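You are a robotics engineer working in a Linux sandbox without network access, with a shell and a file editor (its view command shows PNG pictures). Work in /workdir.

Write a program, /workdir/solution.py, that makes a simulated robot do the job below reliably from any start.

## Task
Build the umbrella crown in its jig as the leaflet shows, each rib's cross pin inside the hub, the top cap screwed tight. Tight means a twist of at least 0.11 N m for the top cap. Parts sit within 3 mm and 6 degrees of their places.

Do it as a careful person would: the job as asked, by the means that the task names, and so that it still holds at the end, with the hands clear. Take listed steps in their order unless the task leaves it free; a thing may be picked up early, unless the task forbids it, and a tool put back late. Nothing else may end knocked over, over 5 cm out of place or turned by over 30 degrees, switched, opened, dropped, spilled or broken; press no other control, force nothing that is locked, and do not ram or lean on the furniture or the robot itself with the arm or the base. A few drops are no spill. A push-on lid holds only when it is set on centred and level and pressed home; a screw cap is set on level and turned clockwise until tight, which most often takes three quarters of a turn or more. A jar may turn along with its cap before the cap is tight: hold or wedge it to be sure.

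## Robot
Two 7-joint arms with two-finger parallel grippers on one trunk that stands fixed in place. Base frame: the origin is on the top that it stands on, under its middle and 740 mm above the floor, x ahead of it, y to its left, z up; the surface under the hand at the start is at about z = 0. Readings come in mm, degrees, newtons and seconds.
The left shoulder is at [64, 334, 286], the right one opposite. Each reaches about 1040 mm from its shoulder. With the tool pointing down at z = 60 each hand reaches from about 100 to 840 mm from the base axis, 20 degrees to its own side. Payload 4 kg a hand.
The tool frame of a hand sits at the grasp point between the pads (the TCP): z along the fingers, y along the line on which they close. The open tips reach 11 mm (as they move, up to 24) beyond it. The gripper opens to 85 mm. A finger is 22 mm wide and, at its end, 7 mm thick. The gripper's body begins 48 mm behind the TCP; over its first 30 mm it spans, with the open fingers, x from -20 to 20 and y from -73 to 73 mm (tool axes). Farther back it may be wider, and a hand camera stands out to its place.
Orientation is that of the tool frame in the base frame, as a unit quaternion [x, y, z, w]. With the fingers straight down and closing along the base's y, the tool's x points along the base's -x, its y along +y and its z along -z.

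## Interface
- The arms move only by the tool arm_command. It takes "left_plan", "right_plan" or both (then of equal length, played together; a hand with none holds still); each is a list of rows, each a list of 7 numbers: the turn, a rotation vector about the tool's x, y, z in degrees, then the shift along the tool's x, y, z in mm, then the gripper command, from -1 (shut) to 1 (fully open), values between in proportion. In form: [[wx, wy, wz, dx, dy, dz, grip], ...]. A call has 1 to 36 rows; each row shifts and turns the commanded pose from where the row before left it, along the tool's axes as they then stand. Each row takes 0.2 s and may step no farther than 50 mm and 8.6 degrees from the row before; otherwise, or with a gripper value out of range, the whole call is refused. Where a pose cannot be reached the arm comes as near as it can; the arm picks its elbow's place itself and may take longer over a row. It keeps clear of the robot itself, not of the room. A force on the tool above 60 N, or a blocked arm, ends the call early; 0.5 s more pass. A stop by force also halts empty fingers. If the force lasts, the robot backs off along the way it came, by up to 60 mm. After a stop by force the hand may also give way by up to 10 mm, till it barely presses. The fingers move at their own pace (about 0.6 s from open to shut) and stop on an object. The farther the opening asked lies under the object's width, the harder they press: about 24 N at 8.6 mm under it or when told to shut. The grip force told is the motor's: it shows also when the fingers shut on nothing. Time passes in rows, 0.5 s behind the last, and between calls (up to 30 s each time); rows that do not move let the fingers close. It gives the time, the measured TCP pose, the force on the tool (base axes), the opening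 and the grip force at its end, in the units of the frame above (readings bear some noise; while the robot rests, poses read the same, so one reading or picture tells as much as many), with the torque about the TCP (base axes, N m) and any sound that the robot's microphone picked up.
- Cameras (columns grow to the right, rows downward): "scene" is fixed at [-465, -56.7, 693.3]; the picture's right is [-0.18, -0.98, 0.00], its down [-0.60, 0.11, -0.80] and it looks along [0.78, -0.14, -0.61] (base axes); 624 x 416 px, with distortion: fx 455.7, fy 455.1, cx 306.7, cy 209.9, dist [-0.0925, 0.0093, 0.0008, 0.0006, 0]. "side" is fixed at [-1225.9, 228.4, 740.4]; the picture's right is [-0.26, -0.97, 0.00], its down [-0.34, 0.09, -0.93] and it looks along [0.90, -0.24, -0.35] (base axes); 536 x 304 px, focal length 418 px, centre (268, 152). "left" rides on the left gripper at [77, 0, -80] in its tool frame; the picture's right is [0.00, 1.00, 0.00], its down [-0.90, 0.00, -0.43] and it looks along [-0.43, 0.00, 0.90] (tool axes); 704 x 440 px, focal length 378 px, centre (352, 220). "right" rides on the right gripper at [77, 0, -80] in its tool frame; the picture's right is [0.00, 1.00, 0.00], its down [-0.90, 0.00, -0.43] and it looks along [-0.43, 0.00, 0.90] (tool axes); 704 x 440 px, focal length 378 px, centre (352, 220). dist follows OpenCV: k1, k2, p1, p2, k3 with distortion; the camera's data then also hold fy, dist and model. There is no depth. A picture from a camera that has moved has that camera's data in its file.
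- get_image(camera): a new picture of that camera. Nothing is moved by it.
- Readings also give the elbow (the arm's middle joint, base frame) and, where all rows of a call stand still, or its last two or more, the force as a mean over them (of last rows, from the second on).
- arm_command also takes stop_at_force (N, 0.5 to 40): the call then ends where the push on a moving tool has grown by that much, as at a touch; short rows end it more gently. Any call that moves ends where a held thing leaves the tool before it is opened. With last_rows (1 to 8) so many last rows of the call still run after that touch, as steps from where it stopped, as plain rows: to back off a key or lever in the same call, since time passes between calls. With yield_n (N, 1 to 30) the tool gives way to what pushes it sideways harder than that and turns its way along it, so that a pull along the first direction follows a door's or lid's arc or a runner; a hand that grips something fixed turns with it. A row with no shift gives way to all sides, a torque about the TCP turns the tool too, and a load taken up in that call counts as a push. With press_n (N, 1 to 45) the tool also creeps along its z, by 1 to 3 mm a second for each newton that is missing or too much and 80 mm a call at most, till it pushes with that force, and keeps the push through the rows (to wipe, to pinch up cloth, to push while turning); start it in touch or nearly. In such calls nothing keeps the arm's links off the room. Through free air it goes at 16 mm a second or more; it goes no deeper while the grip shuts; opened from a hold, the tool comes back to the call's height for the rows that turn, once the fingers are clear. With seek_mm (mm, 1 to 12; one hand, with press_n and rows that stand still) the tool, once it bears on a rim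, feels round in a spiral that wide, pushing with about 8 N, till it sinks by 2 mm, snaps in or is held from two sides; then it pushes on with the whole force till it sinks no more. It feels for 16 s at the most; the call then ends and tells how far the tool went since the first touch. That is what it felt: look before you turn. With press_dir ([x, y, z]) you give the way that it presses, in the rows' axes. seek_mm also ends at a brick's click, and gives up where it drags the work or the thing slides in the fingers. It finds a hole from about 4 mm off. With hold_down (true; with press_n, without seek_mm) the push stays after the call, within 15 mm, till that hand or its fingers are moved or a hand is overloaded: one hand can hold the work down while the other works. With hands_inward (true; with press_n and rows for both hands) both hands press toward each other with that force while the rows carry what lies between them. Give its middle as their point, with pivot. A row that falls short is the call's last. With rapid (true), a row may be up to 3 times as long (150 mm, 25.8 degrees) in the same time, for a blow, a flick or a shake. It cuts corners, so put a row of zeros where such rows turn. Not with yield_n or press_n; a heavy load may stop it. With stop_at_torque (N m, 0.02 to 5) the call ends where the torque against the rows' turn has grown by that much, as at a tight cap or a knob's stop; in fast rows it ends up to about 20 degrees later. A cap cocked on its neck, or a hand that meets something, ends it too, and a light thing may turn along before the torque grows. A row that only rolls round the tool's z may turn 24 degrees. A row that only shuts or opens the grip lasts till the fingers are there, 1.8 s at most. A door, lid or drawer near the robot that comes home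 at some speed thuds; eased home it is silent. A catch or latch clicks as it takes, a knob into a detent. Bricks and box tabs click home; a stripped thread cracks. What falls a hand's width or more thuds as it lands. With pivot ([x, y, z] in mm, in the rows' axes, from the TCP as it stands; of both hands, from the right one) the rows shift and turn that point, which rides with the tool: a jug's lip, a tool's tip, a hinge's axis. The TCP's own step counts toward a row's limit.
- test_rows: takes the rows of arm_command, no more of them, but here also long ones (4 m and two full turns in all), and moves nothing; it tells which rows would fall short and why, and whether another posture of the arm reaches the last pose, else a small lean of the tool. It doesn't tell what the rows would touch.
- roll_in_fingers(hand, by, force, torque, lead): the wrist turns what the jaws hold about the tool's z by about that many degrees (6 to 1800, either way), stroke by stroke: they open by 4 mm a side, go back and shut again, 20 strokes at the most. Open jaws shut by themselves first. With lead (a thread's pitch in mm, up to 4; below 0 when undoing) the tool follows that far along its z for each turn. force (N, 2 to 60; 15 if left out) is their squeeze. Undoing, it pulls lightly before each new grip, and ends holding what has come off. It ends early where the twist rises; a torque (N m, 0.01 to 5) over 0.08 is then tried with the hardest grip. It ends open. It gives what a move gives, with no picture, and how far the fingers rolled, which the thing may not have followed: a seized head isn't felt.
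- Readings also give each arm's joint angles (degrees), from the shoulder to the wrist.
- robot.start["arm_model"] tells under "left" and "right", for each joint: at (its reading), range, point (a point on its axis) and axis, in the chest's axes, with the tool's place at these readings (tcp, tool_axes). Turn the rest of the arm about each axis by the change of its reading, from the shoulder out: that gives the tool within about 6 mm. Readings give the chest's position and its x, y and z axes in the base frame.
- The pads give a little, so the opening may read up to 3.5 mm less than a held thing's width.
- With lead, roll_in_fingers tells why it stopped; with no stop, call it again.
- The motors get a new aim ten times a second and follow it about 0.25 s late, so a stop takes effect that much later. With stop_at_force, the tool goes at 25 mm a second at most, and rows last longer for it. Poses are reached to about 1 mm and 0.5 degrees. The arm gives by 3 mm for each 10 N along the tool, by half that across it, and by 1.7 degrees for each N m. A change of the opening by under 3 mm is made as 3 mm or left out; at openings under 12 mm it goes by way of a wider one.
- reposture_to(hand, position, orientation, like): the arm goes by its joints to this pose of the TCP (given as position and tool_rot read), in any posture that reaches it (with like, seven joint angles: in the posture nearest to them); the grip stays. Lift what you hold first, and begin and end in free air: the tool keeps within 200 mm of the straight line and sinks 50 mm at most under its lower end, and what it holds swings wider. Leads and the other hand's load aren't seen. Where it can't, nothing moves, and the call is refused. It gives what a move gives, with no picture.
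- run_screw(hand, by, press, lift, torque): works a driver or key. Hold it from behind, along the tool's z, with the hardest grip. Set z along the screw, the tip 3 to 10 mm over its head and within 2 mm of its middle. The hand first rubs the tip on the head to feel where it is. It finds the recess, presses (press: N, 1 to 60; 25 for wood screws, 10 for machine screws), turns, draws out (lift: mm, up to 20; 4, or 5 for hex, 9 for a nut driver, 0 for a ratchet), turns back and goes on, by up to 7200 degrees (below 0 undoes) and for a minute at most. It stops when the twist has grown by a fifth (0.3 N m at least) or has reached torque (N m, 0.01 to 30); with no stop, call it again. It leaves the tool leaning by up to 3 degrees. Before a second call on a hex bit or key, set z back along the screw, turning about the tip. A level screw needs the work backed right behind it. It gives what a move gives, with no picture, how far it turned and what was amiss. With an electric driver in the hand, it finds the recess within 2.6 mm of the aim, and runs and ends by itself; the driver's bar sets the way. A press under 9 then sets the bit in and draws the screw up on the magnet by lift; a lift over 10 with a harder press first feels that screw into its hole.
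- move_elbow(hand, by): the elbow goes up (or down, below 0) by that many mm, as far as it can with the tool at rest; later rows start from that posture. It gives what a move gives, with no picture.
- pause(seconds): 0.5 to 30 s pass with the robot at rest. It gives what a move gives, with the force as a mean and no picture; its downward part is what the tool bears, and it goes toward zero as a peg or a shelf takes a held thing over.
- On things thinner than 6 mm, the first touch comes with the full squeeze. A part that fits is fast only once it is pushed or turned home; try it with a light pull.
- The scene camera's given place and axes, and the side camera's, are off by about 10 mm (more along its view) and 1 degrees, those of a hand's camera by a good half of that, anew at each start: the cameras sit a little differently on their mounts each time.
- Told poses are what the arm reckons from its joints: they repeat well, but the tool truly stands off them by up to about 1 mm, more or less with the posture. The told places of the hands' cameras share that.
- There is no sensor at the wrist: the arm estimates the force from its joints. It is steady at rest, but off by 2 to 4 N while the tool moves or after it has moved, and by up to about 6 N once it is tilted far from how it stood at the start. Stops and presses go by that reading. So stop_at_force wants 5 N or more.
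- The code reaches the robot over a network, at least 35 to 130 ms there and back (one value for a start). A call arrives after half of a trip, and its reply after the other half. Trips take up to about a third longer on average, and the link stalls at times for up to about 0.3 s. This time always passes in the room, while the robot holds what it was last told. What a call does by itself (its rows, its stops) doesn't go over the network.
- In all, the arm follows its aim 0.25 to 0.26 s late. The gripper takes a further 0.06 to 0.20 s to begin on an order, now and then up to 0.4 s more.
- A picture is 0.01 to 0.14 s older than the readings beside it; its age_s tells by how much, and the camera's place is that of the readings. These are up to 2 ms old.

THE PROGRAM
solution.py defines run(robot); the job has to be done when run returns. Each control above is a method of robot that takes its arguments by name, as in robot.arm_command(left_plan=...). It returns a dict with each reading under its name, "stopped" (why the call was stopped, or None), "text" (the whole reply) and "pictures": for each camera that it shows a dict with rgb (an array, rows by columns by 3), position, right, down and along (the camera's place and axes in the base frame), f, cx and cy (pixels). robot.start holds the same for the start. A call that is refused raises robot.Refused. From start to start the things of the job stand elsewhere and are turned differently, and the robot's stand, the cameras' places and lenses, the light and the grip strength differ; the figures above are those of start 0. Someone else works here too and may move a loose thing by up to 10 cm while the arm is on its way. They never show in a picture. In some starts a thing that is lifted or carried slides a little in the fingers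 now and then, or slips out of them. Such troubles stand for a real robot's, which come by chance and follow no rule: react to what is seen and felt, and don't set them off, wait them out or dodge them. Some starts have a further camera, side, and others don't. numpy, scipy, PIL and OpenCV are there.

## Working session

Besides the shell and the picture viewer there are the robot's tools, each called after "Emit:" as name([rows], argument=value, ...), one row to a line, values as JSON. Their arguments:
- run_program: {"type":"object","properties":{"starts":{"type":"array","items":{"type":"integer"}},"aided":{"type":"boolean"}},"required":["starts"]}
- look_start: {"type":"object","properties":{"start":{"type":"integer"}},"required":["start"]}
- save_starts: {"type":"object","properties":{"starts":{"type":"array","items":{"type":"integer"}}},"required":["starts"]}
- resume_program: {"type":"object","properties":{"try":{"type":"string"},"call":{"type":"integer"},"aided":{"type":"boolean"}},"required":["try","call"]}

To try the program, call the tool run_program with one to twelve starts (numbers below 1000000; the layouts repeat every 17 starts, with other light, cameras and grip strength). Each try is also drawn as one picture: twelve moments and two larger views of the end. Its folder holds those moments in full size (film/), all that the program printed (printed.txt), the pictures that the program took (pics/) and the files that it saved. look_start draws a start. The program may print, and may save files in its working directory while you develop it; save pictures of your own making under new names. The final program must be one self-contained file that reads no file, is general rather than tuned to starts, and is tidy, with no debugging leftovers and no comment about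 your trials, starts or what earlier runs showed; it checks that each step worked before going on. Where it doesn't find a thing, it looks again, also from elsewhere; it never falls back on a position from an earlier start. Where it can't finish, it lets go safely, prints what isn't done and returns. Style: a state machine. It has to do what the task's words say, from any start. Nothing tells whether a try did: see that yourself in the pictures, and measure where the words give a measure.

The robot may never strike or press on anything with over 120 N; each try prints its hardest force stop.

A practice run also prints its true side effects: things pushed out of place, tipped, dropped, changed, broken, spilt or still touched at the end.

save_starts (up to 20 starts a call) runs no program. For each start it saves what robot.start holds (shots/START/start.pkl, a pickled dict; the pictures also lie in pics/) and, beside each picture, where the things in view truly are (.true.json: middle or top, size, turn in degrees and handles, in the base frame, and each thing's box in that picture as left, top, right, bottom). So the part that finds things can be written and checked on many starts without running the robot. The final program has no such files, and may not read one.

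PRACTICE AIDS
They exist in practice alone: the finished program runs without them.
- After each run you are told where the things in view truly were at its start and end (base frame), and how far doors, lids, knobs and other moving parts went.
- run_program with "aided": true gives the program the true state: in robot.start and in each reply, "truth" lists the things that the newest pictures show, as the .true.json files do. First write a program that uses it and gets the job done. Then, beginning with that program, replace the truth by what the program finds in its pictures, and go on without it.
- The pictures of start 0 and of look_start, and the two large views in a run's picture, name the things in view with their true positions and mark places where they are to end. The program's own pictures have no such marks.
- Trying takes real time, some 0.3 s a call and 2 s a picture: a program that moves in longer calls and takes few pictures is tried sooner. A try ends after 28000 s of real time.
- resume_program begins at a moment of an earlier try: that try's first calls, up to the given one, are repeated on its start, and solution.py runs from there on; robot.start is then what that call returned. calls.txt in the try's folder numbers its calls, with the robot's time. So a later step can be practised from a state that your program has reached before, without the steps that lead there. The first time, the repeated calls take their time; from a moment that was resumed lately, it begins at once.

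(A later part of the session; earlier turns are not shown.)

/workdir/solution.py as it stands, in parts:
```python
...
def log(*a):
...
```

Emit:
run_program(starts=[0,1,2,5,7,8])

```text
start 0: the program ran to its end; ended at 1297 s after 517 calls; force stops 0; side effects: none; picture: runs/026_start0/film.png
truly, at the start (base frame, mm): umbrella shaft middle [264.0, 81.0, 65.0], turned -23.0 degrees; black runner middle [6.0, -86.0, 16.0], turned -57.0 degrees; buffer spring middle [51.0, -170.0, 10.0], turned 46.0 degrees; slotted hub middle [198.0, -73.0, 10.0], turned -38.0 degrees; brass lock plate middle [218.0, 195.0, 5.0], turned 147.0 degrees; red washer middle [137.0, -112.0, 3.0], turned -130.0 degrees; umbrella rib middle [340.0, -332.0, 15.0], turned 53.0 degrees; umbrella rib middle [364.0, -350.0, 15.0], turned 51.0 degrees; umbrella rib middle [387.0, -369.0, 15.0], turned 52.0 degrees; umbrella rib middle [411.0, -387.0, 15.0], turned 54.0 degrees; umbrella rib middle [435.0, -406.0, 15.0], turned 52.0 degrees; umbrella rib middle [458.0, -424.0, 15.0], turned 51.0 degrees; top cap middle [171.0, -5.0, 9.0], turned 116.0 degrees; crown leaflet middle [564.0, -73.0, 133.0], turned -49.0 degrees; rib rest middle [397.0, -381.0, 6.0], turned -38.0 degrees; shaft stand middle [264.0, 81.0, 13.0], turned -23.0 degrees
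truly, at the end (base frame, mm): umbrella shaft middle [336.0, -152.0, 71.0], turned -52.0 degrees; black runner middle [336.0, -152.0, 50.0], turned -73.0 degrees; buffer spring middle [336.0, -152.0, 76.0], turned 48.0 degrees; slotted hub middle [336.0, -152.0, 98.0], turned -48.0 degrees; brass lock plate middle [336.0, -151.0, 113.0], turned 140.0 degrees; umbrella rib middle [380.0, -197.0, 106.0], turned -45.0 degrees; umbrella rib middle [275.0, -168.0, 106.0], turned -165.0 degrees; umbrella rib middle [319.0, -213.0, 106.0], turned -105.0 degrees; umbrella rib middle [292.0, -107.0, 106.0], turned 135.0 degrees; umbrella rib middle [397.0, -136.0, 106.0], turned 15.0 degrees; umbrella rib middle [353.0, -91.0, 106.0], turned 75.0 degrees; top cap middle [336.0, -152.0, 132.0], turned 75.0 degrees; crown leaflet middle [564.0, -73.0, 133.0], turned -49.0 degrees; rib rest middle [397.0, -381.0, 6.0], turned -38.0 degrees; shaft stand middle [264.0, 81.0, 13.0], turned -23.0 degrees
The crown is built.

start 1: the program ran to its end; ended at 854 s after 396 calls; force stops 0; side effects: none; picture: runs/026_start1/film.png
truly, at the start (base frame, mm): umbrella shaft middle [238.0, 249.0, 65.0], turned -67.0 degrees; black runner middle [149.0, 498.0, 16.0], turned -35.0 degrees; buffer spring middle [302.0, 296.0, 10.0], turned 147.0 degrees; slotted hub middle [114.0, 7.0, 10.0], turned -20.0 degrees; brass lock plate middle [138.0, 114.0, 5.0], turned 10.0 degrees; red washer middle [383.0, 244.0, 3.0], turned 36.0 degrees; umbrella rib middle [287.0, -65.0, 15.0], turned -36.0 degrees; umbrella rib middle [269.0, -89.0, 15.0], turned -38.0 degrees; umbrella rib middle [252.0, -113.0, 15.0], turned -37.0 degrees; umbrella rib middle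 [234.0, -137.0, 15.0], turned -35.0 degrees; umbrella rib middle [216.0, -161.0, 15.0], turned -37.0 degrees; umbrella rib middle [198.0, -186.0, 15.0], turned -38.0 degrees; top cap middle [390.0, 404.0, 9.0], turned 112.0 degrees; crown leaflet middle [549.0, 91.0, 133.0], turned -89.0 degrees; rib rest middle [240.0, -123.0, 6.0], turned -127.0 degrees
truly, at the end (base frame, mm): umbrella shaft middle [280.0, 105.0, 71.0], turned -97.0 degrees; black runner middle [280.0, 105.0, 50.0], turned -128.0 degrees; slotted hub middle [280.0, 105.0, 98.0], turned 26.0 degrees; brass lock plate middle [280.0, 105.0, 113.0], turned 4.0 degrees; red washer middle [280.0, 105.0, 121.0], turned 31.0 degrees; umbrella rib middle [335.0, 136.0, 106.0], turned 30.0 degrees; umbrella rib middle [281.0, 168.0, 106.0], turned 91.0 degrees; umbrella rib middle [226.0, 137.0, 106.0], turned 151.0 degrees; umbrella rib middle [225.0, 74.0, 106.0], turned -150.0 degrees; umbrella rib middle [279.0, 42.0, 106.0], turned -90.0 degrees; umbrella rib middle [334.0, 73.0, 106.0], turned -30.0 degrees; top cap middle [280.0, 105.0, 132.0], turned 41.0 degrees; shaft stand middle [238.0, 249.0, 13.0], turned -67.0 degrees; crown leaflet middle [549.0, 91.0, 133.0], turned -89.0 degrees; rib rest middle [240.0, -123.0, 6.0], turned -127.0 degrees
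The crown is built.

start 2: the program ran to its end; ended at 738 s after 344 calls; force stops 0; side effects: none; picture: runs/026_start2/film.png
truly, at the start (base frame, mm): umbrella shaft middle [172.0, 19.0, 65.0], turned -48.0 degrees; black runner middle [255.0, 33.0, 16.0], turned -57.0 degrees; buffer spring middle [167.0, 107.0, 10.0], turned -110.0 degrees; slotted hub middle [190.0, -227.0, 10.0], turned 43.0 degrees; brass lock plate middle [197.0, 206.0, 5.0], turned 134.0 degrees; red washer middle [301.0, 135.0, 3.0], turned 75.0 degrees; umbrella rib middle [409.0, -336.0, 15.0], turned 27.0 degrees; umbrella rib middle [422.0, -363.0, 15.0], turned 25.0 degrees; umbrella rib middle [436.0, -389.0, 15.0], turned 26.0 degrees; umbrella rib middle [449.0, -416.0, 15.0], turned 28.0 degrees; umbrella rib middle [462.0, -443.0, 15.0], turned 26.0 degrees; umbrella rib middle [476.0, -470.0, 15.0], turned 25.0 degrees; top cap middle [61.0, -163.0, 9.0], turned -43.0 degrees; crown leaflet middle [602.0, -37.0, 133.0], turned -44.0 degrees; rib rest middle [439.0, -405.0, 6.0], turned -64.0 degrees
truly, at the end (base frame, mm): umbrella shaft middle [336.0, -152.0, 71.0], turned -53.0 degrees; black runner middle [336.0, -152.0, 50.0], turned -60.0 degrees; slotted hub middle [336.0, -152.0, 98.0], turned -169.0 degrees; brass lock plate middle [336.0, -152.0, 113.0], turned 20.0 degrees; umbrella rib middle [397.0, -136.0, 106.0], turned 16.0 degrees; umbrella rib middle [380.0, -197.0, 106.0], turned -45.0 degrees; umbrella rib middle [292.0, -107.0, 106.0], turned 136.0 degrees; umbrella rib middle [353.0, -91.0, 106.0], turned 76.0 degrees; umbrella rib middle [319.0, -213.0, 106.0], turned -105.0 degrees; umbrella rib middle [275.0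, -168.0, 106.0], turned -164.0 degrees; top cap middle [336.0, -152.0, 132.0], turned -71.0 degrees; crown leaflet middle [602.0, -37.0, 133.0], turned -44.0 degrees; shaft stand middle [172.0, 19.0, 13.0], turned -48.0 degrees; rib rest middle [439.0, -405.0, 6.0], turned -64.0 degrees
The crown is built.

start 5: the program ran to its end; ended at 1008 s after 457 calls; force stops 1, the hardest at 60 N; side effects: none; picture: runs/026_start5/film.png
truly, at the start (base frame, mm): umbrella shaft middle [287.0, 300.0, 65.0], turned -112.0 degrees; black runner middle [219.0, 469.0, 16.0], turned 92.0 degrees; buffer spring middle [343.0, 228.0, 10.0], turned 11.0 degrees; slotted hub middle [395.0, 354.0, 10.0], turned 34.0 degrees; brass lock plate middle [175.0, 392.0, 5.0], turned -96.0 degrees; red washer middle [258.0, 230.0, 3.0], turned 129.0 degrees; umbrella rib middle [132.0, -104.0, 15.0], turned 30.0 degrees; umbrella rib middle [146.0, -131.0, 15.0], turned 28.0 degrees; umbrella rib middle [160.0, -157.0, 15.0], turned 29.0 degrees; umbrella rib middle [175.0, -183.0, 15.0], turned 30.0 degrees; umbrella rib middle [189.0, -210.0, 15.0], turned 29.0 degrees; umbrella rib middle [203.0, -236.0, 15.0], turned 28.0 degrees; top cap middle [118.0, 147.0, 9.0], turned 56.0 degrees; crown leaflet middle [504.0, 94.0, 133.0], turned -92.0 degrees; shaft stand middle [287.0, 300.0, 13.0], turned -112.0 degrees
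truly, at the end (base frame, mm): umbrella shaft middle [280.0, 105.0, 71.0], turned -97.0 degrees; black runner middle [280.0, 105.0, 50.0], turned 1.0 degrees; buffer spring middle [280.0, 105.0, 76.0], turned 9.0 degrees; slotted hub middle [280.0, 105.0, 98.0], turned -33.0 degrees; brass lock plate middle [280.0, 105.0, 113.0], turned -89.0 degrees; red washer middle [280.0, 105.0, 121.0], turned 144.0 degrees; umbrella rib middle [334.0, 73.0, 106.0], turned -30.0 degrees; umbrella rib middle [335.0, 136.0, 106.0], turned 30.0 degrees; umbrella rib middle [279.0, 42.0, 106.0], turned -90.0 degrees; umbrella rib middle [281.0, 168.0, 106.0], turned 90.0 degrees; umbrella rib middle [226.0, 137.0, 106.0], turned 151.0 degrees; umbrella rib middle [225.0, 74.0, 106.0], turned -150.0 degrees; top cap middle [280.0, 105.0, 132.0], turned 20.0 degrees; crown leaflet middle [504.0, 94.0, 133.0], turned -92.0 degrees; shaft stand middle [286.0, 300.0, 13.0], turned -112.0 degrees; rib rest middle [164.0, -172.0, 6.0], turned -61.0 degrees
The crown is built.

start 7: the program ran to its end; ended at 905 s after 430 calls; force stops 0; side effects: none; picture: runs/026_start7/film.png
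truly, at the start (base frame, mm): umbrella shaft middle [336.0, 318.0, 65.0], turned -86.0 degrees; black runner middle [47.0, 454.0, 16.0], turned -167.0 degrees; buffer spring middle [445.0, 203.0, 10.0], turned -53.0 degrees; slotted hub middle [487.0, 338.0, 10.0], turned -115.0 degrees; brass lock plate middle [325.0, 226.0, 5.0], turned -165.0 degrees; red washer middle [128.0, 204.0, 3.0], turned 48.0 degrees; umbrella rib middle [244.0, -51.0, 15.0], turned -14.0 degrees; umbrella rib middle [236.0, -80.0, 15.0], turned -16.0 degrees; umbrella rib middle [228.0, -109.0, 15.0], turned -15.0 degrees; umbrella rib middle [220.0, -137.0, 15.0], turned -14.0 degrees; umbrella rib middle [212.0, -166.0, 15.0], turned -15.0 degrees; umbrella rib middle [204.0, -195.0, 15.0], turned -16.0 degrees; top cap middle [145.0, 77.0, 9.0], turned -169.0 degrees; shaft stand middle [336.0, 318.0, 13.0], turned -86.0 degrees; crown leaflet middle [576.0, 75.0, 133.0], turned -89.0 degrees; rib rest middle [220.0, -122.0, 6.0], turned -105.0 degrees
truly, at the end (base frame, mm): umbrella shaft middle [280.0, 105.0, 71.0], turned -157.0 degrees; black runner middle [280.0, 105.0, 50.0], turned 43.0 degrees; buffer spring middle [280.0, 105.0, 76.0], turned -53.0 degrees; slotted hub middle [280.0, 105.0, 98.0], turned -154.0 degrees; brass lock plate middle [280.0, 105.0, 113.0], turned -124.0 degrees; red washer middle [280.0, 105.0, 121.0], turned 46.0 degrees; umbrella rib middle [279.0, 42.0, 106.0], turned -90.0 degrees; umbrella rib middle [281.0, 168.0, 106.0], turned 91.0 degrees; umbrella rib middle [335.0, 136.0, 106.0], turned 31.0 degrees; umbrella rib middle [225.0, 74.0, 106.0], turned -150.0 degrees; umbrella rib middle [226.0, 137.0, 106.0], turned 150.0 degrees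; umbrella rib middle [334.0, 73.0, 106.0], turned -29.0 degrees; top cap middle [280.0, 105.0, 132.0], turned -68.0 degrees; shaft stand middle [336.0, 318.0, 13.0], turned -86.0 degrees; crown leaflet middle [576.0, 75.0, 133.0], turned -89.0 degrees; rib rest middle [220.0, -122.0, 6.0], turned -105.0 degrees
truly, parts that move: white tip turns from 0 (shut) to 90 (open) degrees: -5 at the start, -5 to -5 on the way, -5 at the end
The crown is built.

start 8: the program ran to its end; ended at 811 s after 385 calls; force stops 0; side effects: none; picture: runs/026_start8/film.png
truly, at the start (base frame, mm): umbrella shaft middle [359.0, 304.0, 65.0], turned -82.0 degrees; black runner middle [153.0, 304.0, 16.0], turned -23.0 degrees; buffer spring middle [136.0, 195.0, 10.0], turned -27.0 degrees; slotted hub middle [181.0, 53.0, 10.0], turned -117.0 degrees; brass lock plate middle [193.0, 584.0, 5.0], turned -13.0 degrees; red washer middle [433.0, 526.0, 3.0], turned 65.0 degrees; umbrella rib middle [270.0, -14.0, 15.0], turned 11.0 degrees; umbrella rib middle [275.0, -44.0, 15.0], turned 9.0 degrees; umbrella rib middle [280.0, -73.0, 15.0], turned 10.0 degrees; umbrella rib middle [285.0, -103.0, 15.0], turned 11.0 degrees; umbrella rib middle [290.0, -132.0, 15.0], turned 10.0 degrees; umbrella rib middle [295.0, -162.0, 15.0], turned 9.0 degrees; top cap middle [336.0, 407.0, 9.0], turned -158.0 degrees; crown leaflet middle [532.0, 175.0, 133.0], turned -90.0 degrees; shaft stand middle [359.0, 304.0, 13.0], turned -82.0 degrees; rib rest middle [279.0, -88.0, 6.0], turned -80.0 degrees
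truly, at the end (base frame, mm): umbrella shaft middle [280.0, 155.0, 71.0], turned -95.0 degrees; black runner middle [280.0, 155.0, 50.0], turned -3.0 degrees; slotted hub middle [280.0, 155.0, 98.0], turned -152.0 degrees; brass lock plate middle [280.0, 155.0, 113.0], turned -89.0 degrees; red washer middle [280.0, 155.0, 121.0], turned 100.0 degrees; umbrella rib middle [279.0, 92.0, 106.0], turned -90.0 degrees; umbrella rib middle [335.0, 123.0, 106.0], turned -29.0 degrees; umbrella rib middle [335.0, 186.0, 106.0], turned 30.0 degrees; umbrella rib middle [281.0, 218.0, 106.0], turned 90.0 degrees; umbrella rib middle [225.0, 186.0, 106.0], turned 151.0 degrees; umbrella rib middle [225.0, 124.0, 106.0], turned -150.0 degrees; top cap middle [280.0, 155.0, 132.0], turned 149.0 degrees; crown leaflet middle [532.0, 175.0, 133.0], turned -90.0 degrees; shaft stand middle [359.0, 304.0, 13.0], turned -82.0 degrees; rib rest middle [279.0, -88.0, 6.0], turned -80.0 degrees
The crown is built.
```

```bash
cd /workdir; cp solution.py v/sol_026.py; cp -r src src_026; cat > tr.sh <<'EOF'
#!/bin/bash
# tr.sh RUN: troubles and remedies in each start of a run
for d in runs/$1_start*; do echo "== $d"; awk '/^STEP/{s=$2 $3} /^TROUBLE|^NOWAY|^SEARCH|^FEEL|^SPOT|^HANDOVER|^TAKEN|^REFIT|SWING|PICKLE|heard: (thud|crack)|^INJECT/{print s": "$0}' $d/log.txt | sed 's/array//g' | cut -c1-${2:-170}; done
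EOF
chmod +x tr.sh; ./tr.sh 026
```

```text
== runs/026_start0
runner0: SEARCH [ 335.47 -152.6     0.  ] [([244.4, -125.9, 32.0], 0, 0.11, 0.12), ([354.5, -236.8, 21.4], 83, 0.11, 0.09)]
runner0: SEARCH [ 135.47 -162.6     0.  ] [([4.8, -85.4, 0.0], 0, 0.85, 0.66), ([36.5, -325.2, 29.6], 90, 0.87, 0.63), ([-29.0, -309.8, 34.5], 42, 0.26, 0.66)]
runner0: SEARCH [  4.84 -85.4    0.  ] [([5.5, -86.0, 0.0], 0, 0.89, 0.88), ([-112.6, -236.6, 13.1], 54, 0.39, 0.58), ([-155.7, -202.8, 44.5], 60, 0.33, 0.56), ([-136.1, 
runner0: SPOT [  65.47 -112.6     0.  ] [  62.48 -114.32   48.5 ] 24 [102.  39.   0.  88.  19.  70.  39.]
spring0: TROUBLE the spring is not where it was seen
spring0: SEARCH [ 439.5  -385.76    0.  ] [([305.2, -253.4, 14.8], 80, 0.37, 0.28), ([367.8, -256.1, 4.8], 60, 0.46, 0.18), ([425.1, -217.9, 19.0], 90, 0.35, 0.0)]
spring0: SEARCH [ 553.13 -212.4     0.  ] [([400.1, -87.3, 7.0], 90, 0.38, 0.18), ([407.0, -233.3, 19.0], 90, 0.38, 0.11)]
spring0: SEARCH [561.18 222.61   0.  ] [([723.2, 51.9, 7.0], 90, 0.29, 0.39), ([392.5, 384.8, 7.0], 90, 0.26, 0.4), ([703.3, 342.9, 7.0], 90, 0.0, 0.42), ([703.3, 368.9, 
spring0: SEARCH [  48.72 -170.82    0.  ] [([50.3, -169.1, -0.3], 0, 0.77, 0.82), ([7.9, -319.7, -0.3], 0, 0.23, 0.56), ([-33.6, -331.7, 7.0], 90, 0.19, 0.55), ([-26.3, -
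rib1: TROUBLE the right arm stopped: stopped in row 3 (right hand): the held thing left the tool; the commanded pose is now the measured one
rib1: SEARCH [ 458.4  -423.09    0.  ] [([458.2, -426.9, 11.9], 0, 0.84, 0.82), ([331.0, -552.2, 102.0], 20, 0.17, 0.57), ([343.1, -568.9, 98.3], 36, 0.15, 0.55), ([337.3
washer0: FEEL seek 2 [-1.33  0.63 12.4 ] None
washer0: FEEL seek 4 [-0.82  2.18  5.4 ] None
washer0: TROUBLE the washer does not go into its place
washer0: SPOT [ 245.47 -292.6     0.  ] [ 245.28 -292.48   25.2 ] 0 [ 73.  56.   0.  51.   0.  72. 122.]
== runs/026_start1
runner0: SPOT [129.56 184.63   0.  ] [125.8  178.11  48.4 ] 36 [  94.   27.    0.  122.  -88.  -19. -120.]
runner0: NOWAY there is no free way for the hand
runner0: NOWAY there is no free way for the hand
runner0: TROUBLE there is no free way for the hand
runner0: SPOT [129.56 184.63   0.  ] [133.32 191.15  48.4 ] 36 [ 76.  68.   0.  33. -10. 114. -18.]
runner0:    SWING REFUSED [62. 25. -1. 75.  1. 80. -0.] [130.15 178.05 260.  ] [ 76.  62.   0.  23. -12. 129. -21.] it found no way there; nothing moved
runner0: NOWAY it found no way there; nothing moved
runner0:    SWING REFUSED [62. 25. -1. 75.  1. 80. -0.] [130.15 178.05 260.  ] [ 76.  62.   0.  23. -12. 129. -21.] it found no way there; nothing moved
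runner0: NOWAY it found no way there; nothing moved
runner0: TROUBLE it found no way there; nothing moved
runner0: SPOT [129.56 184.63   0.  ] [123.04 180.87  48.4 ] 36 [ 92.  35. -15. 107.  64.  49.  57.]
runner0: TROUBLE the runner is not where it was seen
runner0: SEARCH [126.08 183.75   0.  ] [([187.1, 201.8, 0.0], 0, 0.71, 0.82)]
== runs/026_start2
hub0: FEEL seek 2 [ 0.19 -0.23 -0.6 ] stopped in row 2 (left hand): it sank and bears again, or is held from two sides; the commanded pose is now the measured one
rib0: FEEL seek 2 [ 1.42  0.46 -0.79] None
== runs/026_start5
runner0: SPOT [330.26 364.63   0.  ] [330.99 361.91  47.6 ] 12 [   6.   14.    0.  129.   17.   42. -124.]
plate0: TROUBLE the plate is not where it was seen
plate0: SEARCH [174.48 391.92   0.  ] [([159.0, 312.9, 0.0], 0, 0.86, 0.9)]
plate0: SEARCH [159.01 312.9    0.  ] [([159.3, 312.9, 0.0], 0, 0.85, 0.9)]
plate0: SPOT [330.26 364.63   0.  ] [336.88 366.42  30.2 ] 36 [-11.  39.   0. 102.  -3.  75.  -3.]
plate0: TROUBLE the fingers missed the plate
plate0: SEARCH [330.79 364.31   0.  ] [([331.3, 364.7, 0.0], 0, 0.88, 0.93)]
washer0: SPOT [330.26 364.63   0.  ] [327.43 375.19  26.2 ] 44 [-50.  33.   0. 129. -43.  56. -18.]
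== runs/026_start7
shaft0: REFIT [ 1.14  0.3  -3.7 ] [ 0.   -0.31 -0.  ] 0.6195408754099428
shaft0: FEEL seek 2 [-0.29  0.38  3.51] None
shaft0: FEEL spin 5 [-0.33  0.6   3.51] None
shaft0: FEEL spin -5 [-0.21  0.51  3.51] None
shaft0: FEEL seek 4 [0.82 1.56 3.11] None
shaft0: FEEL spin -10 [0.18 1.28 3.21] None
shaft0: FEEL spin -15 [0.06 1.18 3.21] None
shaft0: FEEL spin -20 [-0.01  1.44  3.01] None
shaft0: FEEL spin -25 [0.15 1.29 2.9 ] None
shaft0: FEEL spin -30 [-0.12  1.11  2.9 ] None
shaft0: FEEL spin -35 [-0.33  1.1   3.  ] None
shaft0: FEEL spin -40 [-0.22  0.69  2.9 ] None
shaft0: FEEL spin -45 [-0.17  0.75  2.9 ] None
shaft0: FEEL spin -50 [-0.18  0.7   2.9 ] None
shaft0: FEEL spin -55 [0.02 0.33 3.  ] None
shaft0: TROUBLE the shaft does not go into its place
shaft0: REFIT [-2.34  0.23  5.71] [-0.   -2.53 -0.  ] 0.7726466043059126
runner0: SPOT [339.93 394.89   0.  ] [343.4  395.81  48.1 ] 24 [-14.  29.   0. 109.  -0.  66.  -1.]
plate0: SPOT [399.93 244.89   0.  ] [399.34 247.07  30.7 ] 24 [ -7.  22.   0. 129. -45.  35. 121.]
cap0: SPOT [69.93 94.89  0.  ] [72.37 94.89 29.2 ] 12 [ 80.  31.   0. 106. -16.  47. 112.]
== runs/026_start8
runner0: SPOT [390.22 364.6    0.  ] [394.23 371.55  48.3 ] 36 [-25.  38.   0. 100. -20.  75. -24.]
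washer0:    . l t536.2 aim [343.23 307.17 163.2 ] y-90 t0 err [62.07 90.03  1.6 ] F[ 0.7 -1.8 -0.3] g0.0 q[-10  17   1 116   0  47 -93] stopped (left hand): the held thin
washer0:    SWING FAILED [343.23 307.17 163.2 ] [  4.   9.   0. 127.   0.  43. -95.] stopped (left hand): the held thing left the tool; the commanded pose is now the meas
washer0: TROUBLE the left arm stopped: stopped (left hand): the held thing left the tool; the commanded pose is now the measured one
washer0: SEARCH [406.34 398.27   0.  ] [([445.3, 412.3, 0.0], 0, 0.87, 0.86)]
```

```bash
cd /workdir && ls && wc -l src/*.py
```

```text
an1.py
build.py
cam.py
crown.py
dev
ed.py
fitjig.py
lay.py
lg.sh
loc.py
meas.py
mkres.py
mont.py
names.py
off.py
ortho.py
pics
runs
shots
solution.py
src
src_026
src_old3
start0
t1.py
t2.py
t3.py
tools.py
tr.sh
v
   118 src/a_head.py
   244 src/b_view.py
   268 src/c_shapes.py
   483 src/d_find.py
   214 src/e_arm.py
   218 src/f_plan.py
   111 src/g_move.py
   518 src/h_job.py
  2174 total
```

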